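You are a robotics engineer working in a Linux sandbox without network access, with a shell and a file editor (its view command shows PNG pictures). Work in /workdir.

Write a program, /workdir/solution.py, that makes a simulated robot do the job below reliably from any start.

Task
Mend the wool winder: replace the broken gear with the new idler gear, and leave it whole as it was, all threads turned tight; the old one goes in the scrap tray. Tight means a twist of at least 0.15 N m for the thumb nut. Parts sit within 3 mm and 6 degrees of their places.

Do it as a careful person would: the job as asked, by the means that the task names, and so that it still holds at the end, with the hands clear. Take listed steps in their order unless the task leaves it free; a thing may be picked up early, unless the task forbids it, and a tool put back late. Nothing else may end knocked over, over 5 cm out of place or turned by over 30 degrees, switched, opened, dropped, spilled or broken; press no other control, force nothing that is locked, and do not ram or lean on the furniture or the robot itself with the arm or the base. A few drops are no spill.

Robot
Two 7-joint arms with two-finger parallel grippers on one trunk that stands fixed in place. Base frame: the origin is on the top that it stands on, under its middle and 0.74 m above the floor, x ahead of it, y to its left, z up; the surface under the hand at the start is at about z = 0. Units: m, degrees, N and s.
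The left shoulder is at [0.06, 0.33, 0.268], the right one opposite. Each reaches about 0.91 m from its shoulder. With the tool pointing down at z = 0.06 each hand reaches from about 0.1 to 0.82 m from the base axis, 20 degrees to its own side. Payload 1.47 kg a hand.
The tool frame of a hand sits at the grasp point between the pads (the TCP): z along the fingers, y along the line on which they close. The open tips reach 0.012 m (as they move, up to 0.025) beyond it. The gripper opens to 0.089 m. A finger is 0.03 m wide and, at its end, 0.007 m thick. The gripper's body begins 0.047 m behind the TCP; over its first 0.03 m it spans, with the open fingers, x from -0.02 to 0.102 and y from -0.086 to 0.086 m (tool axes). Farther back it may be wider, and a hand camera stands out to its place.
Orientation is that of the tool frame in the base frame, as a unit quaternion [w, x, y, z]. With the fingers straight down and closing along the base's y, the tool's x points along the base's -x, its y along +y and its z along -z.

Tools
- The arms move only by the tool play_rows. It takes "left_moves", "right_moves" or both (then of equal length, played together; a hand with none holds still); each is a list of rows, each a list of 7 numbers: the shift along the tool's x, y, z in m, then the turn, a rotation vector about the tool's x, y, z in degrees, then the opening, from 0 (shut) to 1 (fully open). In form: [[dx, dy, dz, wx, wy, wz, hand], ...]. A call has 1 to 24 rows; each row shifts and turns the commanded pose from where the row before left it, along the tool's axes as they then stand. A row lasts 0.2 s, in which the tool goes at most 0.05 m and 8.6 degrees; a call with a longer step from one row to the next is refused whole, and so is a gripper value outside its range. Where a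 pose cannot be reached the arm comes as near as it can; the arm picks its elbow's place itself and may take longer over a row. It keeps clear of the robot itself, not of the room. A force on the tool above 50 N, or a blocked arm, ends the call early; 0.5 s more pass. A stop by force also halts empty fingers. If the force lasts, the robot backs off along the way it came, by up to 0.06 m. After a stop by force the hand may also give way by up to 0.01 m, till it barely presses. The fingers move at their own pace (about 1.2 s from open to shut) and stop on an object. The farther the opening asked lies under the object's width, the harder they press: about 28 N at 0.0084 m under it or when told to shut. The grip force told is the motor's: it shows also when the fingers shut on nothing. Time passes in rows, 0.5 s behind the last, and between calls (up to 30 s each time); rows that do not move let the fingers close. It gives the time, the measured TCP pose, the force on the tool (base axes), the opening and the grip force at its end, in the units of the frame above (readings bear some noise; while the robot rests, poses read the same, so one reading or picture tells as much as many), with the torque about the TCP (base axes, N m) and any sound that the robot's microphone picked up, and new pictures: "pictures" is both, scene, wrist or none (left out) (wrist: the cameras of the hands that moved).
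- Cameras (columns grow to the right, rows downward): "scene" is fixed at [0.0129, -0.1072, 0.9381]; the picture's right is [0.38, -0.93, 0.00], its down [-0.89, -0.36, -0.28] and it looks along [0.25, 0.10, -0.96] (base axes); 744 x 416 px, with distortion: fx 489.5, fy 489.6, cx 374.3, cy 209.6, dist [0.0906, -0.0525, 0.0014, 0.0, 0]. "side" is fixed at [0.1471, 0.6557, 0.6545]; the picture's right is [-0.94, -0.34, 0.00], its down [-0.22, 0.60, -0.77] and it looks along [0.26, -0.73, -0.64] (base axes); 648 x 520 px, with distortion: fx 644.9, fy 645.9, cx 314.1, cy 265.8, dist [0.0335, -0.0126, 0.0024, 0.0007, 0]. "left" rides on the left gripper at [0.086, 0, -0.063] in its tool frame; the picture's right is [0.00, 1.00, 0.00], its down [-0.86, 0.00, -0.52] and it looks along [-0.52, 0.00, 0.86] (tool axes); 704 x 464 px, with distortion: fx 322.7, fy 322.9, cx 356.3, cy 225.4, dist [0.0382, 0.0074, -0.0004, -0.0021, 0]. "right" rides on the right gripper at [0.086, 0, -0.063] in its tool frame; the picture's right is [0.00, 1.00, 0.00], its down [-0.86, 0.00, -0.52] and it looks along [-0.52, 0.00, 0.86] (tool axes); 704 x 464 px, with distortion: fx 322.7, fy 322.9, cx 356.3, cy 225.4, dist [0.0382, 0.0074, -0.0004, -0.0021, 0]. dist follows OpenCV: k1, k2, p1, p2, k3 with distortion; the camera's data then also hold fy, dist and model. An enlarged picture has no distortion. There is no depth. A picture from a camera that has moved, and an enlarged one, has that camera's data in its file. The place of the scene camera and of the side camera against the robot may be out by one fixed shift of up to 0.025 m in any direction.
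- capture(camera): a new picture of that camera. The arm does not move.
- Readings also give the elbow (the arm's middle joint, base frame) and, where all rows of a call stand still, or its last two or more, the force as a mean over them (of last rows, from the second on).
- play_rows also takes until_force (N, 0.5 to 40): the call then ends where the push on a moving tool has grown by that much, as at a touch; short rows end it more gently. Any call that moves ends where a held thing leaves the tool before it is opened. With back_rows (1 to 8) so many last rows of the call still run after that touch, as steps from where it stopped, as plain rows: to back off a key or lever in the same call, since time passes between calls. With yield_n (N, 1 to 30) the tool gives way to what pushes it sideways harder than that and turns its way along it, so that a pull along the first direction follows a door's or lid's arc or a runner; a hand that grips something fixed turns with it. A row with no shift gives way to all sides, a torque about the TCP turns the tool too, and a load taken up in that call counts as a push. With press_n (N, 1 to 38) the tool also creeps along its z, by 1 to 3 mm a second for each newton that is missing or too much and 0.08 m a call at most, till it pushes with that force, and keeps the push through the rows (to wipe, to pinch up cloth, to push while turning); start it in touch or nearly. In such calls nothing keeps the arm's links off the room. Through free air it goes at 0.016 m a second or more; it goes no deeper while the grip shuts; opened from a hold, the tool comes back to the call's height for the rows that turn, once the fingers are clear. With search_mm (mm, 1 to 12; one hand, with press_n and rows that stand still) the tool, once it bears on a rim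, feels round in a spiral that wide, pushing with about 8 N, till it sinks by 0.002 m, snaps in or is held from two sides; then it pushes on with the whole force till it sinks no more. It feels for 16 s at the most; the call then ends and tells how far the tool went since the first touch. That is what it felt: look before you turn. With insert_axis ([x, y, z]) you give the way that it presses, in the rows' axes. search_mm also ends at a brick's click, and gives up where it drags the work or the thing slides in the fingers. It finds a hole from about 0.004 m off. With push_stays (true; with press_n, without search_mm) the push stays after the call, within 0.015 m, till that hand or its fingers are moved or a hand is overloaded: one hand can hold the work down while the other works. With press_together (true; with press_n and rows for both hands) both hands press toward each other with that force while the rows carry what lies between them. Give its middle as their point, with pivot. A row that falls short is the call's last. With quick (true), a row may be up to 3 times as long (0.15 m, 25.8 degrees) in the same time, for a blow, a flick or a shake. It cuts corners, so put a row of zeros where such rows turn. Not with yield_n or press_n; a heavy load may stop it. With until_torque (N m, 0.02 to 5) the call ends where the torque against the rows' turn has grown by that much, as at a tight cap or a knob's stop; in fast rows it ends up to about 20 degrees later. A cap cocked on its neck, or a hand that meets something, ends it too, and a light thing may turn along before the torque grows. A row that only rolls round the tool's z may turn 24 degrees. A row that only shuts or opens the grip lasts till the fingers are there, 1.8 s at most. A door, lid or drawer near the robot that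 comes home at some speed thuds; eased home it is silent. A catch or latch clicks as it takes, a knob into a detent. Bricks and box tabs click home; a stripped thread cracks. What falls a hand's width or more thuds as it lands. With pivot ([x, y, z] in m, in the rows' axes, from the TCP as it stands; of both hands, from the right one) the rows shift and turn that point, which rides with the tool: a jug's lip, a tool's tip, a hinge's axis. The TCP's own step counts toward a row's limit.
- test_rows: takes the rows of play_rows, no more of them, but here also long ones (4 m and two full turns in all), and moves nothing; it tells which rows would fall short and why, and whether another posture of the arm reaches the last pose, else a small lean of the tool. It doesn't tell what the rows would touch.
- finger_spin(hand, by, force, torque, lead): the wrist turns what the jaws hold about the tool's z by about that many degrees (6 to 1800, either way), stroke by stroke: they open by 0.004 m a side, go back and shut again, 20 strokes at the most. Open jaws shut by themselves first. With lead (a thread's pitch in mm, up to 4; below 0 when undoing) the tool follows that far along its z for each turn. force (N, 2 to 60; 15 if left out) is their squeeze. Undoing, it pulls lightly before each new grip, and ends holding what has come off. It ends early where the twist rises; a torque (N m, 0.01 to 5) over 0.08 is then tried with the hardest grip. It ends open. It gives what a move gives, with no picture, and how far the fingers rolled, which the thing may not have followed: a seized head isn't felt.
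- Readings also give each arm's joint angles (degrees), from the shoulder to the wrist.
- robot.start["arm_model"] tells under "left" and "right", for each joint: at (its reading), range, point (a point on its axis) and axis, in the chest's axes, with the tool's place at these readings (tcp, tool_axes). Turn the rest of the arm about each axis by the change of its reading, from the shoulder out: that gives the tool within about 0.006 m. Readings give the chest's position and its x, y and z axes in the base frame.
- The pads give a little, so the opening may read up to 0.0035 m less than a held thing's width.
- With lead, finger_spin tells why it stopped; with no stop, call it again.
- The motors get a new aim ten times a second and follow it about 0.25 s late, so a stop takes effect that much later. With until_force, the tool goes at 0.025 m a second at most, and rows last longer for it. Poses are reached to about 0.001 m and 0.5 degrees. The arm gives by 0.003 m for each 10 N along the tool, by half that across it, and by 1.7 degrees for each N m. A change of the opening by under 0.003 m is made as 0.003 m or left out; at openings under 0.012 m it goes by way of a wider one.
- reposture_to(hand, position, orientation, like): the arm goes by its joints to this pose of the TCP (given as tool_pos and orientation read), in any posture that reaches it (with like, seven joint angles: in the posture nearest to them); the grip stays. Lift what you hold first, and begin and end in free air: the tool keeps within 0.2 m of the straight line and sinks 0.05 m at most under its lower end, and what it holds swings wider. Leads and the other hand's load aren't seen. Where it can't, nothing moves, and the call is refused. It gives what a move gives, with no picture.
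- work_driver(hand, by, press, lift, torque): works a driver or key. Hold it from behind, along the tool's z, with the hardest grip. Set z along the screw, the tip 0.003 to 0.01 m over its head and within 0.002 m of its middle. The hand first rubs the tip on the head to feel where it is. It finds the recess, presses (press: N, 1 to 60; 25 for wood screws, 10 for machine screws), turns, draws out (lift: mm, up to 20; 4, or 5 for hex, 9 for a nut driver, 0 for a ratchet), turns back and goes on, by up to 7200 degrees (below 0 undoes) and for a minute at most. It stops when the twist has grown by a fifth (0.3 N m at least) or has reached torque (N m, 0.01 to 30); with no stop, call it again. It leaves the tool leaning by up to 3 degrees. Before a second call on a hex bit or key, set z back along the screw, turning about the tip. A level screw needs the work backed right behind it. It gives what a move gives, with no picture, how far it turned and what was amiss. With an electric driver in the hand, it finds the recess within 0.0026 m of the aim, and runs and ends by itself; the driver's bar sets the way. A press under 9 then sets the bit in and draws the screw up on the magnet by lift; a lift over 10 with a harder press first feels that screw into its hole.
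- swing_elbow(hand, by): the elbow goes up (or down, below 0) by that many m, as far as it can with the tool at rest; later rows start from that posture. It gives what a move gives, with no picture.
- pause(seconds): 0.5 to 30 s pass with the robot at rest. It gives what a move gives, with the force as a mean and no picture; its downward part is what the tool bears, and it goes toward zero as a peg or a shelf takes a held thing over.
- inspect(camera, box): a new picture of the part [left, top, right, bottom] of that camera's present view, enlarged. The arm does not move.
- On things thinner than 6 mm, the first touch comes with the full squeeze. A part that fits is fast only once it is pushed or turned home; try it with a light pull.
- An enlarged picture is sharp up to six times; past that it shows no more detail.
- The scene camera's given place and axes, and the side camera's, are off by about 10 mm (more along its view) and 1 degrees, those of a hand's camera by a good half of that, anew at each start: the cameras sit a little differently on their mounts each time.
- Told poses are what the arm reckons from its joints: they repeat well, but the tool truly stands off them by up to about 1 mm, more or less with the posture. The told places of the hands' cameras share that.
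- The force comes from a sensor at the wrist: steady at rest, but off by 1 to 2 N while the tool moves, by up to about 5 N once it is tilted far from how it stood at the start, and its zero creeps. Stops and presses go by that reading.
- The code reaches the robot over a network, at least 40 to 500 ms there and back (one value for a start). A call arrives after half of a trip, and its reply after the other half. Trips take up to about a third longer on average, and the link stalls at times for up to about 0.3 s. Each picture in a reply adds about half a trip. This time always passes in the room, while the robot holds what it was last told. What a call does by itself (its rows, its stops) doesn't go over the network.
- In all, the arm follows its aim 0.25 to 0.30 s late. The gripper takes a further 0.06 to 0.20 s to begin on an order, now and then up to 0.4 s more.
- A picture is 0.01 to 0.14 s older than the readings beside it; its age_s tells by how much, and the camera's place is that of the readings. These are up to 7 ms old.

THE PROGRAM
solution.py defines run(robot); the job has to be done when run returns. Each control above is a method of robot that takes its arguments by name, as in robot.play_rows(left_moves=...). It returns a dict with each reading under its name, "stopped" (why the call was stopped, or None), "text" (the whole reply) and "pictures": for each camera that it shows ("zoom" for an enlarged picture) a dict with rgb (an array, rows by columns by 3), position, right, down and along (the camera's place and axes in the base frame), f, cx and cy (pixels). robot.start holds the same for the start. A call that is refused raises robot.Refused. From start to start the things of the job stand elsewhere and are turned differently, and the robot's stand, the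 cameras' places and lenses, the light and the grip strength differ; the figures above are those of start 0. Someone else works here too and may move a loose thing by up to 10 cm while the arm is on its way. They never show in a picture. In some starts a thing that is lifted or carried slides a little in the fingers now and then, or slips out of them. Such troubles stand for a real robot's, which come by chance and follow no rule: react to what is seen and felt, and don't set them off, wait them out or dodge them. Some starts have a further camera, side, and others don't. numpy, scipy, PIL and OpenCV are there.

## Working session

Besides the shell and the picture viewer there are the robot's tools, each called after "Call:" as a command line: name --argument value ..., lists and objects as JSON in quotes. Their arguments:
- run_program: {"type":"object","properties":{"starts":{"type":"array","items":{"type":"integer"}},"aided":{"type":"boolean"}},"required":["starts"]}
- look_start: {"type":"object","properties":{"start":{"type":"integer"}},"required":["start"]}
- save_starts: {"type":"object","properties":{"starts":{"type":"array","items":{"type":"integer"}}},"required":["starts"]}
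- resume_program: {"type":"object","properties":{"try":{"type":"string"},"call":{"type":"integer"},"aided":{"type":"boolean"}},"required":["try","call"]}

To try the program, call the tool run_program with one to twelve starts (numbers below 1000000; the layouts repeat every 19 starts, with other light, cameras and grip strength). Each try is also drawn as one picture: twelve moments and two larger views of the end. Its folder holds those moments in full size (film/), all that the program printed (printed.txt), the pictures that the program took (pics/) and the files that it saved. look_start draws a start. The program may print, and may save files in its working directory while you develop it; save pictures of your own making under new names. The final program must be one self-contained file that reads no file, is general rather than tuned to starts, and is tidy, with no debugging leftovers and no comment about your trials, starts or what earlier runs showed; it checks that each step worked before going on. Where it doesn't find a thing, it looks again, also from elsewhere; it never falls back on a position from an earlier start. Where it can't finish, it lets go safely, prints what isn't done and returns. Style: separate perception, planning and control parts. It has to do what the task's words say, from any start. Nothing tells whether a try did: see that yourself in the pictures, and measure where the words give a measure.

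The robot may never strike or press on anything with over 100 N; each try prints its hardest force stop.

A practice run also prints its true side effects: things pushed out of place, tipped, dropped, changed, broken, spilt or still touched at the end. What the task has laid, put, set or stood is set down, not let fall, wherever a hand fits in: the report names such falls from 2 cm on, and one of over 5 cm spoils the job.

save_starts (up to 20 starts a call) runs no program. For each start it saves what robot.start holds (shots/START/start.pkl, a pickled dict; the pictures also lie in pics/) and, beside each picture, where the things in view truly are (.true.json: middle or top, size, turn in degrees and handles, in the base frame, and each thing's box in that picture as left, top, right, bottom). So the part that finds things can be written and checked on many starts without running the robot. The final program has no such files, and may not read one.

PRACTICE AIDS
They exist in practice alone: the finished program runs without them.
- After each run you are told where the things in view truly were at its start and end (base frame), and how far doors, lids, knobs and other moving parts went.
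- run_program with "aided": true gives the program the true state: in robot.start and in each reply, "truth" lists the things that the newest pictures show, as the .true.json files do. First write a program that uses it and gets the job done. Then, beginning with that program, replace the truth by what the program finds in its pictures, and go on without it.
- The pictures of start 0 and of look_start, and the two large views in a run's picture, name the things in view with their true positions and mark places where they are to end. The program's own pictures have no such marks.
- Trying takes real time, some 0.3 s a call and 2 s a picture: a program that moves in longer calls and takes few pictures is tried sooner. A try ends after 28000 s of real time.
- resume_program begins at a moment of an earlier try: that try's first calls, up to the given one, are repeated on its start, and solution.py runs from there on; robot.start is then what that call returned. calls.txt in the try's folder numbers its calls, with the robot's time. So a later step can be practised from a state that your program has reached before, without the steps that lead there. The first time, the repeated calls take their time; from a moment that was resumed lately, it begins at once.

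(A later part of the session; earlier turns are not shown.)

```bash
cd /workdir; ls dev; wc -l dev/p*.py; cat dev/p9_job.py
```

```text
P1.pkl
P2.pkl
__pycache__
core.py
ed.py
harness.py
joint.py
lib0.py
m.png
m1.png
m2.png
mkcore.sh
mont.py
mount0.pkl
ov.py
p1_geometry.py
p2_solids.py
p3_things.py
p4_fit.py
p5_find.py
p6_plan.py
p7_control.py
p8_crew.py
p9_job.py
pfit.py
shapes_param.py
summ.py
t1.py
t10.py
t11.py
t12.py
t13.py
t2.py
t3.py
t4.py
t5.py
t6.py
t7.py
t8.py
t9.py
tools.py
   84 dev/p1_geometry.py
  213 dev/p2_solids.py
  114 dev/p3_things.py
  188 dev/p4_fit.py
  139 dev/p5_find.py
  147 dev/p6_plan.py
  235 dev/p7_control.py
  139 dev/p8_crew.py
  255 dev/p9_job.py
   28 dev/pfit.py
 1542 total


# ======================================================================================
# The job
# ======================================================================================

SPARE_OPENING = 0.016       # how much wider than a part the fingers are as they come down on it
STROKE = 90.0               # degrees that the nut is turned between two grips
LEAD = 0.00025              # how far it moves along its thread in a stroke
PULL, PRESS = 0.003, 0.0014   # how far the arm is sprung to try whether it is loose, and to start its thread
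THREAD = 0.005              # how far the nut stands above its seat when its thread is about to take
TIGHT = 0.22                # N m
SHAFT_TOPS = 0.068
TRIES = 5


class Job:
    def __init__(self, robot):
        self.bench = Bench()
        self.crew = Crew(robot, self.bench)

    def steps(self):
        cone, crank, nut, plate, broken, new = self.bench.parts
        return ([('look over the bench', self.crew.survey)]
                + [(f'take off the {part.name}', partial(self.lay_aside, part)) for part in (cone, crank, nut, plate)]
                + [('put the broken gear in the scrap tray', partial(self.scrap, broken))]
                + [(f'fit the {part.name}', partial(self.fit, part)) for part in (new, plate, nut, crank, cone)]
                + [('take the hands away', self.withdraw)])

    def attempt(self, step):
        for tries_left in reversed(range(TRIES)):
            try:
                return step()
            except Setback as setback:
                print(f'Setback: {setback}.')
                if not tries_left:
                    raise
                self.back_off()

    def back_off(self):
        for hand in self.crew.hands:
            if hand.tool[2, 3] < 0.16:
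                if not hand.load:
                    hand.set_opening(max(hand.opening, hand.width + 0.008))
                hand.play(hand.rows_by(UP * 0.05) + hand.still(1), until_force=8)

    def withdraw(self):
        for hand in self.crew.hands:
            self.crew.travel(hand, hand.rest)

    # ---- taking hold and letting go

    def close_on(self, hand, part, T):
        """Shut the fingers on the part, which lies at T."""
        hand.tare()
        hand.set_opening(part.width - SQUEEZE)
        if not -0.005 < hand.width - part.width < 0.003:
            hand.set_opening(part.width + SPARE_OPENING)
            raise Setback(f"the fingers didn't close on the {part.name}")
        hand.take(part, T)

    def let_go(self, hand):
        part, hand.load = hand.load, None
        hand.play(hand.rows_opening(part.width + 0.009) + hand.still(1) + hand.rows_by(UP * 0.01) + hand.rows_by(UP * 0.05))

    def come_down(self, hand, grasp):
        """Lower the open fingers from a hover round what they are to take."""
        hand.go(raised(grasp, hand.tool[2, 3] - grasp[2, 3] - 0.01), grasp, step=0.005, until_force=4)

    def pick_up(self, part):
        """Take a loose part with the hand that is best placed for it."""
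        for _ in range(4):
            if part.pose is None:
                self.crew.find(part)
            opening = part.width + SPARE_OPENING
            options = [(hand, T @ part.grip, 0 if hand.calibrated else 1.5)
                       for hand in self.crew.hands for T in part.twins(part.pose)]
            hand, grasp = self.first_in_reach(rank_poses(self.bench, options, opening, but=part), f'the {part.name}')
            grip = inverse(part.pose) @ grasp
            if not hand.calibrated:
                self.crew.calibrate(hand)
            hand.opening = opening
            self.crew.travel(hand, raised(grasp, HOVER))
            if self.crew.confirm(hand, part):
                break
        else:
            raise Setback(f"the {part.name} doesn't stay in one place")
        T = part.pose
        part.lose()
        self.come_down(hand, T @ grip)
        self.close_on(hand, part, T)
        hand.go(raised(hand.tool, 0.015), step=0.008)
        return hand

    def first_in_reach(self, choices, what):
        for hand, T in choices[:8]:
            if hand.reaches(raised(T, 0.15), T):
                return hand, T
        raise Setback(f'no hand can get at {what}')

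    def lower_onto(self, hand, T):
        """Set the held part down at T, from a hover over it, and let go."""
        part = hand.load
        self.crew.sight_load(hand)
        goal = T @ inverse(hand.hold)
        hand.go(raised(goal, 0.005), step=0.005, until_force=4)
        if not hand.feel_down(0.01, force=2.5) or abs(hand.tool[2, 3] - goal[2, 3]) > 0.003:
            raise Setback(f"the {part.name} didn't meet the surface where it should")
        self.bench.note(part, False, T)
        self.let_go(hand)

    def set_down(self, hand):
        """Stand the held part on a free spot of the bench."""
        part = hand.load
        spots = plan_spots(self.bench, hand, part)[:150]
        options = [(hand, T @ inverse(hand.hold), 0.02 * rank) for rank, T in enumerate(spots)]
        _, goal = self.first_in_reach(rank_poses(self.bench, options, part.width + SPARE_OPENING), 'a free spot')
        self.crew.travel(hand, raised(goal, 0.04))
        self.lower_onto(hand, goal @ hand.hold)

    # ---- stripping the winder

    def take_off(self, part):
        """Take a part off its seat, and lift it clear of the shafts."""
        hand = self.crew.hands[0]
        hand.opening = part.width + SPARE_OPENING
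        self.crew.travel(hand, raised(self.bench.winder.pose @ part.seat @ part.grip, HOVER))
        seat = self.crew.sight_winder(hand, part)[0] @ part.seat
        self.come_down(hand, seat @ part.grip)
        if part.fixing == 'thread':
            seat = self.unscrew(hand, part, seat)
            hand.take(part, seat)
        else:
            self.close_on(hand, part, seat)
        self.bench.note(part, False)
        hand.go(raised(hand.tool, max(0.02, SHAFT_TOPS + 0.008 - seat[2, 3])), step=0.004)
        return hand

    def unscrew(self, hand, nut, seat):
        """Turn the nut back stroke by stroke until a light pull lifts it; gives its pose then."""
        def stroke(sink):
            return (hand.rows_opening(nut.width + 0.01) + hand.rows_rolling(STROKE) + hand.rows_by(-UP * sink)
                    + hand.rows_opening(nut.width - SQUEEZE) + hand.rows_rolling(-STROKE))

        hand.play(hand.rows_by(UP * PULL) + hand.rows_rolling(-STROKE / 2) + hand.still(1))
        hand.tare()
        for risen in np.arange(0, 2 * THREAD, 2 * LEAD):
            hand.play(stroke(PULL - 2 * LEAD * (risen < THREAD)) + stroke(0) + hand.rows_by(UP * PULL) + hand.still(2))
            if hand.width < nut.width - 0.005:
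                raise Setback("the fingers didn't close on the thumb nut")
            if hand.wrench[2] > -2.5:
                return hand.tool @ inverse(nut.grip)
        raise Setback("the thumb nut doesn't come off")

    def take(self, part):
        return self.crew.holder(part) or (self.take_off(part) if part.seated else self.pick_up(part))

    def lay_aside(self, part):
        self.set_down(self.take(part))

    def scrap(self, gear):
        tray = self.bench.tray
        hand = self.take(gear)
        for _ in range(4):
            if tray.pose is None:
                self.crew.find(tray)
            options = [(hand, tray.pose @ at(0, 0, 4) @ turn('z', yaw) @ inverse(hand.hold), 0) for yaw in range(0, 360, 15)]
            _, goal = self.first_in_reach(rank_poses(self.bench, options, gear.width + 0.009), 'the scrap tray')
            inside = inverse(tray.pose) @ goal @ hand.hold
            self.crew.travel(hand, raised(goal, HOVER))
            if self.crew.confirm(hand, tray):
                return self.lower_onto(hand, tray.pose @ inside)
        raise Setback("the scrap tray doesn't stay in one place")

    # ---- building it up again

    def seat_for(self, hand, winder):
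        """Of the like poses of the held part on its seat, that which has the camera toward the crank's end."""
        def awkward(T):
            tool = T @ inverse(hand.hold)
            return max(15.0, abs(wrap(twist(tool) - heading(winder) - 180))) + 0.01 * abs(hand.wrist_turn(tool))
        return min(hand.load.twins(winder @ hand.load.seat), key=awkward)

    def fit(self, part):
        hand = self.take(part)
        seat = self.seat_for(hand, self.bench.winder.pose)
        rise = max(0.03, SHAFT_TOPS + 0.008 - seat[2, 3])
        self.crew.travel(hand, raised(seat @ inverse(hand.hold), rise))
        self.crew.sight_load(hand)
        seat = self.seat_for(hand, self.crew.sight_winder(hand, part)[0])
        goal = seat @ inverse(hand.hold)
        hand.go(raised(goal, rise - 0.003))
        hand.tare()
        stand_off = {'thread': THREAD, 'click': 0.001}.get(part.fixing, 0.0)
        if not hand.feel_down(rise - 0.003 - stand_off - 0.016, step=0.004):
            hand.feel_down(0.021)
        gap = hand.tool[2, 3] - goal[2, 3] - stand_off
        if gap > 0.002:
            raise Setback(f'the {part.name} is stuck {gap / MM:.0f} mm above its seat')
        if part.fixing == 'click':
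            self.click_on(hand)
        elif part.fixing == 'thread':
            self.screw_on(hand, part, seat)
        self.bench.note(part, True)
        hand.load = part
        self.let_go(hand)

    def click_on(self, hand):
        """Push the held part straight down until it snaps on."""
        for _ in range(12):
            hand.play(hand.rows_by(hand.wrench[:3] / STIFFNESS * [1, 1, 0] - UP * 0.0016) + hand.still(2))
            snapped = hand.link.heard('snap')
            if snapped or hand.wrench[2] > 34:
                break
        hand.relax()
        if not snapped:
            raise Setback(f"the {hand.load.name} didn't click on")

    def screw_on(self, hand, nut, seat):
        """Run the nut down stroke by stroke, briskly until its last turn, and tighten it."""
        def reach_back(degrees):
            return hand.rows_opening(nut.width + 0.01) + hand.rows_by(UP * PRESS) + hand.rows_rolling(-degrees)

        def drive(sink, pace=23):
            return (hand.rows_opening(nut.width - SQUEEZE) + hand.rows_by(-UP * (PRESS + sink))
                    + hand.rows_rolling(STROKE, pace))

        hand.load, first = None, twist(hand.tool) + STROKE / 2
        hand.play(hand.rows_by(-UP * PRESS) + hand.rows_rolling(STROKE / 2, 12))
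        for _ in range(round((THREAD - 2 * LEAD) / (2 * LEAD))):
            hand.play(reach_back(STROKE) + drive(LEAD) + reach_back(STROKE) + drive(LEAD))
        for _ in range(16):
            hand.play(reach_back(wrap(first - twist(hand.tool))) + hand.still(2))
            hand.tare()
            if hand.play(drive(0, pace=5.7), until_torque=0.08):
                break
        else:
            raise Setback("the thumb nut's thread doesn't take")
        for _ in range(8):
            hand.play(hand.still(3))
            if hand.wrench[5] > TIGHT:
                break
            hand.play(hand.rows_rolling(2))


def run(robot):
    job = Job(robot)
    steps = job.steps()
    for done, (name, step) in enumerate(steps):
        try:
            job.attempt(step)
        except Setback:
            print('Not done: ' + '; '.join(name for name, _ in steps[done:]) + '.')
            return
    print('The winder is mended.')
```

```bash
cd /workdir; cat dev/p8_crew.py dev/p7_control.py
```

```text
# ======================================================================================
# Control: the two hands as a crew that travels over the bench and looks for things
# ======================================================================================

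LOOKOUTS = [(0.25, 0.0), (0.2, 0.18), (0.24, -0.28), (0.42, 0.14), (0.4, -0.2), (0.14, 0.08), (0.14, -0.12),
            (0.3, 0.34), (0.3, -0.42)]


class Crew:
    def __init__(self, robot, bench):
        self.link, self.bench = Link(robot), bench
        self.hands = [Hand(self.link, 'right'), Hand(self.link, 'left')]

    def holder(self, part):
        return next((hand for hand in self.hands if hand.load is part), None)

    def travel(self, hand, goal):
        """Take the hand to the goal, with the other one out of the way."""
        for other in self.hands:
            if other is not hand and distance(other.tool[:3, 3], other.rest[:3, 3]) > 0.02:
                other.go(*plan_route(self.bench, other, other.rest))
        hand.go(*plan_route(self.bench, hand, goal))
        hand.raise_elbow()

    def overlook(self, hand, place, wrist=100, distance=0.46):
        """A wide view from high over the place."""
        point = np.array([*place, 0.0])
        yaw = -hand.outward * wrist - hand.wrist_turn(pointing_down(point, 0))
        self.travel(hand, hand.viewpoint(point, yaw, 22, distance))
        return hand.look()

    # ---- the first look round

    def survey(self):
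        """Find the winder, the tray and the new gear, and chart the rest."""
        bench, (right, left) = self.bench, self.hands
        left.opening = right.opening = FULL_OPENING
        left.reposture(left.rest)
        right.reposture(pointing_down((0.33, -0.1, CLEAR_HEIGHT), -30))
        views = self._find_winder(right)
        views += self.calibrate(right)
        wanted = [bench.tray, bench.parts[-1]]
        for count, place in enumerate(LOOKOUTS[1:]):
            if count >= 2 and all(thing.pose is not None for thing in wanted):
                break
            if right.strain(pointing_down((*place, 0.3), 180)) < 3:
                views.append(self.overlook(right, place))
                for thing in wanted:
                    if thing.pose is None:
                        self.spot(right, thing, views[-1], place, 0.3)
        bench.clutter = chart_clutter(views, bench.bodies())

    def _find_winder(self, hand):
        winder, views = self.bench.winder, []
        for place in LOOKOUTS[:5]:
            view = self.overlook(hand, place)
            views.append(view)
            for _, guess in Search(view, winder, []).candidates(place, 0.3, stances_of(winder)):
                winder.pose = recognise(view, winder, guess, [], (0.02, 0.02, 0.01, 1, 1, 10), FAR)
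                if winder.pose is not None:
                    winder.pose = upright(*flat(winder.pose), 0, heading(winder.pose))
                    return views
        raise Setback("the winder isn't in sight")

    def calibrate(self, hand):
        """Learn the true place of the hand's camera from views of the winder from all sides."""
        winder, views = self.bench.winder, []
        middle = carry(winder.pose, (0, 0, 0.04))
        for wrist, distance in ((125, 0.4), (35, 0.4), (-50, 0.4), (-125, 0.4)):
            yaw = -hand.outward * wrist - hand.wrist_turn(pointing_down(middle, 0))
            self.travel(hand, hand.viewpoint(middle, yaw, 0, distance))
            views.append(hand.look())
        guess, hand.mount.step = rough_mount(views, winder, self.bench.things(but=winder))
        fit = fit_shape(views, winder.shape, guess, ON_TOP, FAR[2:] + NEAR[3:], mount=hand.mount)
        if fit.score < 0.5:
            hand.mount.step = np.zeros(6)
            raise Setback(f"the {hand.side} camera's views of the winder don't agree")
        winder.pose, hand.calibrated = fit.pose, True
        return views

    # ---- finding one thing

    def measure(self, hand, thing, guess, reaches=NEAR):
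        """Look closely whether the thing lies about there; its pose, or None."""
        view = hand.look(surroundings(thing, guess, 0.012))
        return recognise(view, thing, guess, self.bench.bodies(but=thing), reaches=reaches)

    def spot(self, hand, thing, view, place, span):
        """Search the view for the thing, within the span round the place; tell whether it is found."""
        search = Search(view, thing, self.bench.things(but=thing))
        for merit, guess in search.candidates(place, span, stances_of(thing)):
            thing.pose = self.measure(hand, thing, guess, FAR[2:]) if merit > 0.3 else None
            if thing.pose is not None:
                return True
        return False

    def find(self, thing):
        """Look for a lost thing, first where it was last seen, then all over the bench."""
        near = LOOKOUTS[0] if thing.last_seen is None else thing.last_seen
        places = sorted(LOOKOUTS, key=lambda place: distance(place, near))
        for place, wrist in [(near, 100), (near, -60)] + [(place, 100) for place in places]:
            hand = min(self.hands, key=lambda hand: hand.strain(pointing_down((*place, 0.3), 180))
                       + 3 * (not hand.calibrated))
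            if not hand.calibrated:
                self.calibrate(hand)
            if self.spot(hand, thing, self.overlook(hand, place, wrist), place, 0.25):
                return
        raise Setback(f"the {thing.name} isn't in sight")

    def confirm(self, hand, thing):
        """Measure a loose thing anew from close by; tell whether it still lies where it was."""
        before = thing.pose
        thing.lose()
        thing.pose = self.measure(hand, thing, before)
        if thing.pose is None:
            self.spot(hand, thing, hand.look(), thing.last_seen, 0.13)
            return False
        return distance(flat(before), flat(thing.pose)) < 0.005

    def sight_winder(self, hand, part):
        """The winder's pose as this hand sees it from where it is, and the view of the part's seat."""
        winder = self.bench.winder
        seat = winder.pose @ part.seat
        view = hand.look(np.vstack([surroundings(part, seat, 0.01), carry(seat, ring(0.062, 0, 8))]))
        fit = fit_shape([view], winder.shape, winder.pose, (0.002, 0.002, 0.001, 0.1, 0.1, 0.4), NEAR[1:])
        if fit.score < 0.45:
            raise Setback("the winder doesn't look as it should")
        return fit.pose, view

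    def sight_load(self, hand):
        """Measure how the held part sits in the fingers."""
        part, tool = hand.load, hand.tool
        view = hand.look(surroundings(part, tool @ hand.hold, 0.008), at_load=True)
        T = recognise(view, part, tool @ hand.hold, [], IN_FINGERS, axes=tool[:3, :3])
        if T is None:
            raise Setback(f"the {part.name} doesn't show in the fingers")
        hand.hold = inverse(tool) @ T


# ======================================================================================
# Control: one hand's moves, its touch and its camera
# ======================================================================================

class Setback(Exception):
    """A step didn't work out; it may be tried again."""


class Link:
    """The robot, and its newest readings."""

    def __init__(self, robot):
        self.robot, self.reply = robot, robot.start

    def ask(self, control, **arguments):
        try:
            return getattr(self.robot, control)(**arguments)
        except self.robot.Refused as refusal:
            raise Setback(f'the robot refused {control}: {refusal}') from None

    def act(self, control, **arguments):
        self.reply = self.ask(control, **arguments)
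        return self.reply

    def heard(self, sound):
        return any('heard' in line and sound in line for line in self.reply['text'].splitlines())


CLEAR_HEIGHT = 0.40
SQUEEZE = 0.010                                        # how far under a thing's width the fingers are told to go
STIFFNESS = np.array([6700.0, 6700.0, 3300.0])         # of the arm, in N/m


class Hand:
    def __init__(self, link, side):
        self.link, self.side = link, side
        self.outward = 1 if side == 'left' else -1
        start = link.robot.start
        self.shoulder = np.add(start['arm_model'][side]['point'][1], start['chest position'])
        self.mount = Mount()
        self.lens = View(start['pictures'][side], self.mount)
        self.camera = inverse(self.tool) @ self.lens.told
        self.calibrated = False
        self.opening = self.width
        self.zero = np.zeros(6)
        self.load = None                               # the part in the fingers,
        self.hold = None                               # its pose in the tool's frame
        self.held_width = None

    # ---- readings

    def read(self, name):
        return self.link.reply[f'{self.side}_{name}']

    @property
    def tool(self):
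        w, x, y, z = self.read('orientation')
        return pose(self.read('tool_pos'), Rotation.from_quat([x, y, z, w]).as_matrix())

    @property
    def width(self):
        return self.read('grip_width')

    @property
    def wrench(self):
        """Force and torque on the tool since it was last tared."""
        return np.concatenate([self.read('ft_force'), self.read('torque')]) - self.zero

    def tare(self):
        self.zero = self.zero + self.wrench

    # ---- reach

    def _wrist(self, T):
        return T[:3, 3] - 0.15 * T[:3, 2] - self.shoulder

    def _bearing(self, T):
        x, y, _ = self._wrist(T)
        return np.degrees(np.arctan2(y, x))

    def wrist_turn(self, T):
        """About how far the last joint stands from the middle of its range at that pose."""
        return wrap(twist(T) - self._bearing(T) - 180)

    def strain(self, T):
        """How awkward the pose is for the arm: 0 at ease, without end if out of the question."""
        arm = self._wrist(T)[:2]
        span, wrist = np.linalg.norm(arm), abs(self.wrist_turn(T))
        if wrist > WRIST_RANGE or not 0.17 < span < 0.68:
            return np.inf
        from_trunk = np.linalg.norm(self.shoulder[:2] + np.outer(np.linspace(0, 1, 30), arm), axis=1).min()
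        return ((wrist / WRIST_RANGE) ** 4 + max(0, 0.27 - span, span - 0.58) / 0.04
                + max(0, 0.12 - from_trunk) / 0.006)

    def reaches(self, *goals):
        """Whether the arm can go through these poses."""
        poses = [self.tool]
        for goal in goals:
            poses += self.trail(poses[-1], goal, step=0.3, swing=45)
        rows = [self.row(difference(np.eye(4), inverse(a) @ b)) for a, b in zip(poses, poses[1:])]
        return 'every row is in reach' in self.link.ask('test_rows', **{f'{self.side}_moves': rows[:24]})['text']

    # ---- rows

    def trail(self, start, goal, step=0.04, swing=8.4, count=None):
        """Evenly spaced poses after start up to goal; the wrist turns the way that its range allows."""
        spin = self.wrist_turn(goal) - self.wrist_turn(start) + wrap(self._bearing(goal) - self._bearing(start))
        if abs(wrap(spin)) < 25:
            spin = wrap(spin)
        rest = difference(start, pose(goal[:3, 3], (turn('z', -spin) @ goal)[:3, :3]))
        count = count or int(np.ceil(max(np.linalg.norm(rest[:3]) / step,
                                         (abs(spin) + np.linalg.norm(rest[3:])) / swing, 1)))
        return [nudged(nudged(start, rest * share), [0, 0, 0, 0, 0, spin * share])
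                for share in np.arange(1, count + 1) / count]

    def row(self, step=(0,) * 6):
        return [float(v) for v in step] + [float(np.clip(self.opening / FULL_OPENING, 0, 1))]

    def still(self, count=2):
        return [self.row()] * count

    def rows_to(self, *goals, step=0.04):
        """Rows from the measured pose through the goals, with a halt at each."""
        rows, here = [], self.tool
        for goal in goals:
            change = difference(here, goal)
            if goal is goals[-1] or np.linalg.norm(change[:3]) > 0.002 or np.linalg.norm(change[3:]) > 1:
                poses = [here] + self.trail(here, goal, step)
                rows += [self.row(difference(np.eye(4), inverse(a) @ b)) for a, b in zip(poses, poses[1:])]
                rows += self.still(1)
                here = goal
        return rows

    def rows_by(self, shift, step=0.04):
        """Rows that shift the commanded pose, in base axes."""
        count = int(np.ceil(np.linalg.norm(shift) / step))
        return [self.row([*(self.tool[:3, :3].T @ shift / count), 0, 0, 0]) for _ in range(count)]

    def rows_rolling(self, degrees, step=23):
        count = max(1, int(np.ceil(abs(degrees) / step)))
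        return [self.row([0, 0, 0, 0, 0, degrees / count])] * count

    def rows_opening(self, opening):
        self.opening = min(opening, FULL_OPENING)
        return self.still(1)

    # ---- moves

    def play(self, rows, **options):
        """Play the rows, and tell whether something stopped them. A load that is gone is a setback."""
        for first in range(0, len(rows), 24):
            stopped = self.link.act('play_rows', **{f'{self.side}_moves': rows[first:first + 24]}, **options)['stopped']
            self._check_load()
            if stopped:
                return True
        return False

    def take(self, part, T):
        """Note that the fingers have closed on the part, which lay at T; they bring it to their middle."""
        self.load, self.held_width = part, self.width
        self.hold = inverse(self.tool) @ T
        self.hold[1, 3] -= carry(self.hold, part.grip[:3, 3])[1]

    def _check_load(self):
        if self.load and self.width < self.held_width - 0.005:
            part, self.load = self.load, None
            part.last_seen = flat(self.tool @ self.hold)
            raise Setback(f'the {part.name} slipped out of the fingers')

    def go(self, *goals, step=0.04, **options):
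        """Move through free air to the last of the goals."""
        if self.play(self.rows_to(*goals, step=step), **options):
            raise Setback(f'the {self.side} hand was stopped: {self.link.reply["stopped"]}')
        miss = difference(self.tool, goals[-1])
        if np.linalg.norm(miss[:3]) > 0.004 or np.linalg.norm(miss[3:]) > 2:
            raise Setback(f'the {self.side} hand fell short of its goal')

    def set_opening(self, opening):
        self.play(self.rows_opening(opening))

    def feel_down(self, depth, force=3.0, step=0.0012):
        """Sink by up to that depth, and tell whether the tool touched something."""
        return self.play(self.rows_by(-UP * depth, step), until_force=force)

    def relax(self):
        """Move until the tool bears next to no force."""
        for _ in range(4):
            give = self.wrench[:3] / STIFFNESS
            if np.linalg.norm(give) < 0.0008:
                break
            self.play(self.rows_by(give) + self.still())

    def reposture(self, goal):
        """Rise, and go to a high pose with the elbow up and the wrist unwound."""
        self.play(self.rows_by(UP * max(0.0, CLEAR_HEIGHT - self.tool[2, 3])))
        x, y, z, w = Rotation.from_matrix(goal[:3, :3]).as_quat()
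        like = [-self.outward * self._bearing(goal), -25, 0, 115, 0, 95, self.outward * self.wrist_turn(goal)]
        self.link.act('reposture_to', hand=self.side, position=goal[:3, 3].tolist(), orientation=[w, x, y, z], like=like)

    def raise_elbow(self):
        """Bring the elbow back up, if it has drifted to a side."""
        elbow, wrist = self.read('elbow') - self.shoulder, self._wrist(self.tool)
        if abs(np.cross(UP, unit(wrist * [1, 1, 0])) @ elbow) > 0.07:
            self.link.act('swing_elbow', hand=self.side, by=0.1)

    @property
    def rest(self):
        return pointing_down((0.27, 0.52 * self.outward, CLEAR_HEIGHT), 180)

    # ---- the camera

    def viewpoint(self, point, yaw, pitch, distance):
        """The tool pose from which the camera looks at the point."""
        T = pointing_down((0, 0, 0), yaw, pitch)
        camera = T @ self.camera
        return shifted(T, point - distance * camera[:3, 2] - camera[:3, 3])

    def look(self, points=None, at_load=False):
        """A new view, enlarged to the points if any are given."""
        if points is None:
            picture = self.link.ask('capture', camera=self.side)['pictures'][self.side]
        else:
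            self.lens.told = self.tool @ self.camera
            size = self.lens.size
            pixels = np.clip(self.lens.project(points), 0, size)
            half = size * np.clip((np.ptp(pixels, axis=0) / size).max() * 1.15, 1 / 6, 1) / 2
            middle = np.clip((pixels.min(axis=0) + pixels.max(axis=0)) / 2, half, size - half)
            corners = [int(round(v)) for v in (*(middle - half), *(middle + half))]
            picture = self.link.ask('inspect', camera=self.side, box=corners)['pictures']['zoom']
        blockers = [(fingers(round(self.width, 3)).pieces, self.tool, 0.001)]
        if self.load and not at_load:
            blockers.append((self.load.shape.pieces, self.tool @ self.hold, 0.004))
        return View(picture, self.mount, blockers)
```

```bash
cd /workdir; cat dev/p6_plan.py dev/p3_things.py
```

```text
# ======================================================================================
# Perception: what stands where on the bench
# ======================================================================================

CHART = Grid((-0.15, -0.75), (0.85, 0.75), 0.003)
TALL = 0.28


def paint(heights, bodies):
    """Raise the chart's heights to the tops of the bodies, each a shape and its pose."""
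    layer = np.zeros_like(heights)
    corners = [carry(T, piece.corners) for shape, T in bodies for piece in shape.pieces]
    for points in sorted(corners, key=lambda points: points[:, 2].max()):
        CHART.fill(layer, points, float(points[:, 2].max()))
    return np.maximum(heights, layer)


def chart_clutter(views, bodies):
    """How high things other than the bodies may stand: up to where some view sees bare bench past the spot."""
    heights = np.full(CHART.shape, TALL, np.float32)
    masks = [(view.tints['bench'] & ~view.covered(view.blockers)).astype(np.uint8) for view in views]
    masks = [cv2.erode(cv2.medianBlur(mask, 3), disc(1)).astype(np.float32) for mask in masks]
    for z in np.arange(0, TALL, 0.02):
        plan = CHART.points(z)
        for view, mask in zip(views, masks):
            rays = plan - view.eye
            cells = (heights > z) & (np.hypot(rays[..., 0], rays[..., 1]) < -rays[..., 2] * 0.85)
            pixels = np.full(CHART.shape + (2,), -9.0)
            pixels[cells] = view.project(plan[cells])
            heights[sample(mask, pixels, cv2.BORDER_CONSTANT) > 0.5] = z
    known = cv2.dilate(paint(np.zeros_like(heights), bodies), disc(4)) > 0
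    clutter = cv2.morphologyEx(((heights > 0) & ~known).astype(np.uint8), cv2.MORPH_OPEN, disc(1))
    return heights * clutter


class Bench:
    """What is known of the winder, its parts, the tray and the clutter around them."""

    def __init__(self):
        self.winder = Thing('winder', FRAME, 'any', 360)
        self.tray = Thing('scrap tray', TRAY, 'pale', 90)
        self.parts = make_parts()
        for part in self.parts[:-1]:
            self.note(part, seated=True)
        self.clutter = np.full(CHART.shape, TALL, np.float32)

    def note(self, part, seated, T=None):
        """Record that the part is on its seat, or else lies at T; T is None for one in a hand."""
        part.seated, part.pose = seated, T
        fitted = [part for part in self.parts if part.seated]
        red = [Placed(part.tinted, part.seat) for part in fitted if part.tint == 'red']
        self.winder.shape = winder_with(fitted)
        self.winder.tint, self.winder.tinted = ('red', Shape(*red)) if red else ('any', self.winder.shape)

    def things(self, but=None):
        return [thing for thing in [self.winder, self.tray] + self.parts if thing.pose is not None and thing is not but]

    def bodies(self, but=None):
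        return [(TRUNK, np.eye(4))] + [(thing.shape, thing.pose) for thing in self.things(but)]

    def heights(self, margin=0.0, but=None):
        """The height of what stands within the margin of each cell."""
        return cv2.dilate(paint(self.clutter, self.bodies(but)), disc(margin / CHART.cell))


# ======================================================================================
# Planning: routes, grasps and places to set things down
# ======================================================================================

WRIST_RANGE = 160
HOVER = 0.06


def headroom(heights, points):
    """How far the points could sink before one meets something that stands on the bench."""
    under = heights[CHART.index(points)]
    return float(np.min(points[:, 2] - under, where=under > 0, initial=1.0))


def gripper_skin(opening):
    return np.vstack([fingers(round(opening, 3)).skin, HOUSING.skin])


def plan_route(bench, hand, goal):
    """Corners of the lowest way to the goal: straight up, across on the level, straight down."""
    start = hand.tool
    skin = gripper_skin(max(hand.width, hand.opening))
    if hand.load:
        skin = np.vstack([skin, carry(hand.hold, hand.load.shape.skin)])
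    heights = bench.heights(margin=0.009)
    level = max(start[2, 3], goal[2, 3])
    first, last = (raised(T, level - T[2, 3]) for T in (start, goal))
    across = np.cross(UP, unit(last[:3, 3] - first[:3, 3]))
    halfway = hand.trail(first, last, count=2)[0]
    detours = [[], [pose(first[:3, 3], last[:3, :3])], [pose(last[:3, 3], first[:3, :3])]]
    detours += [[shifted(halfway, across * side)] for side in (0.08, -0.08, 0.16, -0.16)]
    best_cost, best = np.inf, None
    for detour in detours:
        corners = [first] + detour + [last]
        poses = [T for a, b in zip(corners, corners[1:]) for T in hand.trail(a, b, step=0.01, swing=5)]
        rise = max(0.0, 0.008 - min(headroom(heights, carry(T, skin)) for T in poses))
        length = sum(distance(flat(a), flat(b)) for a, b in zip(corners, corners[1:]))
        cost = rise + 0.2 * length + 0.005 * len(detour)
        if cost < best_cost and level + rise < 0.5 and all(abs(hand.wrist_turn(T)) < 172 for T in detour):
            best_cost, best = cost, [raised(T, rise) for T in corners] + [goal]
        if rise == 0:
            break
    if best is None:
        raise Setback(f'the {hand.side} hand has no free way')
    return best


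def rank_poses(bench, options, opening, but=None):
    """Of the options, each (hand, tool pose, penalty), those that leave the gripper room, the best first."""
    skin = gripper_skin(opening)
    charts = [(margin, bench.heights(margin, but)) for margin in (0.018, 0.012, 0.006, 0.003)]
    ranked = []
    for hand, T, penalty in options:
        points = carry(T, skin)
        room = next((margin for margin, heights in charts if headroom(heights, points) > 0.001), None)
        if room and hand.strain(T) < np.inf:
            ranked.append((hand.strain(T) + penalty - room / 0.006, hand, T))
    return [(hand, T) for _, hand, T in sorted(ranked, key=lambda option: option[0])]


def plan_spots(bench, hand, part):
    """Poses at which the held part could stand clear of everything and of the work to come, the best first."""
    room = ndimage.distance_transform_edt(bench.heights() == 0) * CHART.cell
    sites = [carry(bench.winder.pose, (x * MM, 0, 0))[:2] for x in (SPINDLE_X, 0, DRIVE_X, 100)]
    sites += [flat(thing.pose) for thing in (bench.tray, bench.parts[-1]) if thing.pose is not None]
    plan = CHART.points(0.0)
    from_work = np.min([np.linalg.norm(plan[..., :2] - site, axis=2) for site in sites], axis=0)
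    room = np.minimum(room, from_work - (0.11 if part.shape.corners[:, 2].max() > 0.05 else 0.05))
    places = plan[::4, ::4][room[::4, ::4] > 0.015]
    outline = part.shape.skin[::7]
    seat = bench.winder.pose @ part.seat
    spots = []
    for swing in (0, 45, -45, 90, -90):
        stance = turn('z', heading(seat) + swing)
        spare = room[CHART.index(places[:, None] + carry(stance, outline))].min(axis=1)
        cost = (np.linalg.norm(places[:, :2] - flat(seat), axis=1) / 0.1 + abs(swing) / 180
                - np.minimum(spare, 0.045) / 0.012)
        spots += [(cost[i], shifted(stance, places[i])) for i in np.argsort(cost)[:400] if spare[i] > 0.008]
    spots.sort(key=lambda spot: spot[0] + hand.strain(spot[1] @ part.grip))
    return [T for _, T in spots]


# ======================================================================================
# The things of the job. The winder's frame has its origin under the stud, x toward the crank
# ======================================================================================

def at(x=0.0, y=0.0, z=0.0):
    """A pure shift, given in mm."""
    return pose(np.array([x, y, z]) * MM)


DRIVE_X, SPINDLE_X = 48.3, -35.6


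def shaft(radius, shoulder):
    return Lathe([(radius, 30), (radius, shoulder), (5, shoulder), (5, shoulder + 9), (4.1, shoulder + 10.3)], (1, 4))


FRAME = Shape(Slab(rounded(-131.3, 118.5, 49.7, 11.5), 0, 15.5, spacing=4),
              Lathe([(4.9, 16), (4.9, 31.5), (3, 31.5), (3, 48.6), (2, 49.6)], (4,)),
              Placed(shaft(7, 58), at(DRIVE_X)), Placed(shaft(6, 56), at(SPINDLE_X)),
              *[Placed(Lathe([(5, 16), (5, 31.7)], (1,)), at(x)) for x in (-61.3, 86.8)],
              Block(box(-105, -101, -2, 2, 16, 110), box(-115, -100, -8, 8, 108, 127)))
DRIVE_GEAR = Shape(Slab(toothed(20, [(22.1, 2.0), (25.0, 1.85), (27.4, 0.9)]), 0, 12, core=22.5))
SPINDLE_GEAR = Shape(Slab(toothed(10, [(9.3, 1.7), (12.6, 1.8), (14.6, 1.0)]), 0, 12, core=10))
IDLER = Shape(Slab(toothed(18, [(19.5, 1.75), (22.3, 1.72), (24.87, 0.85)]), 0, 12, holes=[(0, 0, 6.2)], core=20))
PLATE = Shape(Slab(rounded(-69, 93, 16, 6), 0.1, 8.7, holes=[(DRIVE_X, 0, 8.3), (0, 0, 4.2), (SPINDLE_X, 0, 7.3)]))
NUT = Shape(Lathe([(7.7, 0), (7.7, 4.7), (12.05, 4.7), (12.05, 12.8), (11.26, 13.9), (4.15, 13.9)], (0, 2, 4, 5)))
CRANK_ARM = Shape(Lathe([(10.2, 0), (10.9, 0.7), (10.9, 17.3), (9.95, 18.3)], (3,)), Slab(rounded(9, 35.5, 6.8, 1.5), 0.9, 8))
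CRANK = Shape(CRANK_ARM, Placed(Lathe([(4.9, 8), (5, 12.3), (7.5, 17), (8, 19.35), (8, 35), (7.35, 37), (4.1, 38.5)]), at(30)))
CONE = Shape(Lathe([(19.5, 0.8), (19.5, 16)], (0,)),
             Placed(Lathe([(14, 0), (30, 5.65), (30, 8.4), (18.9, 9.4), (14.9, 74.8), (13.5, 76.5)], (1, 2, 4)),
                    at(-9.6, 0, 19.7) @ turn('y', 18)))
TRAY = Shape(Block(*Slab(rounded(-48, 48, 48, 12), 0, 4).pieces), Wall(rounded(-50, 50, 50, 14), 0.06, 0, 18))

TRUNK = Shape(Lathe([(52, 0), (52, 45)]), Block(box(-120, 78, -34, 34, 0, 120), box(-25, 25, -25, 25, 0, 900)),
              *[Placed(Lathe([(66, 0), (66, 15), (55, 15), (55, 360)]), at(60, y)) for y in (-330, 330)])
HOUSING = Shape(Block(box(-22, 22, -53, 53, -80, -47), box(-52, 38, -55, 55, -200, -80), box(38, 110, -16, 16, -110, -58)))

FULL_OPENING = 0.0888
DOWN = turn('y', 180)


def fingertip(opening):
    """How far the fingers reach beyond the TCP."""
    return np.interp(opening, [0, 0.022, 0.032, 0.05, 0.07, FULL_OPENING],
                     [0.0242, 0.0249, 0.0248, 0.0228, 0.0183, 0.0123])


@cache
def fingers(opening):
    """Pads, their backs, knuckles and links, in the tool's frame."""
    inner, tip = opening / 2 / MM, fingertip(opening) / MM
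    one_side = [(16, 0, 7, tip - 42, tip), (8, 0, 15, tip - 42, tip - 9), (13, 0, 24, tip - 62, tip - 41),
                (7, 20, 38, tip - 80, tip - 51), (7, 30, 54 - inner / 4, tip - 100, tip - 63)]
    return Shape(Block(*[box(-half, half, *sorted((side * (inner + y0), side * (inner + y1))), z0, z1)
                         for half, y0, y1, z0, z1 in one_side for side in (1, -1)]))


def pointing_down(position, yaw, pitch=0.0):
    """A tool pose; at yaw 0 the camera is on the side of -x, and a pitch above 0 raises it."""
    return upright(*position, yaw) @ DOWN @ turn('y', pitch)


def twist(T):
    """The tool's yaw about the vertical, with its lean taken out."""
    _, _, z, w = Rotation.from_matrix((T @ DOWN)[:3, :3]).as_quat()
    return wrap(np.degrees(2 * np.arctan2(z, w)))


class Thing:
    """A thing to be found: its shape and tint, and the turn about its axis after which it looks the same."""

    def __init__(self, name, shape, tint, period, tinted=None):
        self.name, self.shape, self.tint, self.period = name, shape, tint, period
        self.tinted = tinted or shape
        self.pose = None
        self.last_seen = None

    def lose(self):
        if self.pose is not None:
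            self.last_seen, self.pose = flat(self.pose), None

    def twins(self, T):
        """The poses in which it looks just as it does in that one."""
        return [T @ turn('z', yaw) for yaw in np.arange(0, 360, self.period or 15)]


class Part(Thing):
    """A part of the winder: its seat there, and its width and the tool's pose where it is held."""

    def __init__(self, name, shape, tint, period, seat, width, tcp, yaw=180, fixing=None, tinted=None):
        super().__init__(name, shape, tint, period, tinted)
        self.seat, self.width, self.fixing = seat, width * MM, fixing
        self.grip = pointing_down(np.array(tcp) * MM, yaw)
        self.seated = False


def make_parts():
    return [Part('cone', CONE, 'red', 360, at(SPINDLE_X, 0, 56), 35.3, (2.6, 0, 69), fixing='click'),
            Part('crank', CRANK, 'red', 360, at(DRIVE_X, 0, 58), 22, (0, 0, 27), fixing='click', tinted=CRANK_ARM),
            Part('thumb nut', NUT, 'yellow', 0, at(0, 0, 41), 23.6, (0, 0, 29), fixing='thread'),
            Part('bridge plate', PLATE, 'pale', 360, at(0, 0, 32), 32, (12, 0, 27)),
            Part('broken gear', IDLER, 'yellow', 20, at(0, 0, 18), 49.6, (0, 0, 25.3)),
            Part('new gear', IDLER, 'pale', 20, at(0, 0, 18), 49, (0, 0, 25.3), yaw=170)]


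NEIGHBOURS = [(DRIVE_GEAR, at(DRIVE_X, 0, 18), 20), (SPINDLE_GEAR, at(SPINDLE_X, 0, 18) @ turn('z', 90), 10)]


def winder_with(parts):
    """The winder's frame and its two black gears, with these parts on their seats."""
    return Shape(FRAME, *[Placed(gear, seat) for gear, seat, _ in NEIGHBOURS],
                 *[Placed(part.shape, part.seat) for part in parts])
```

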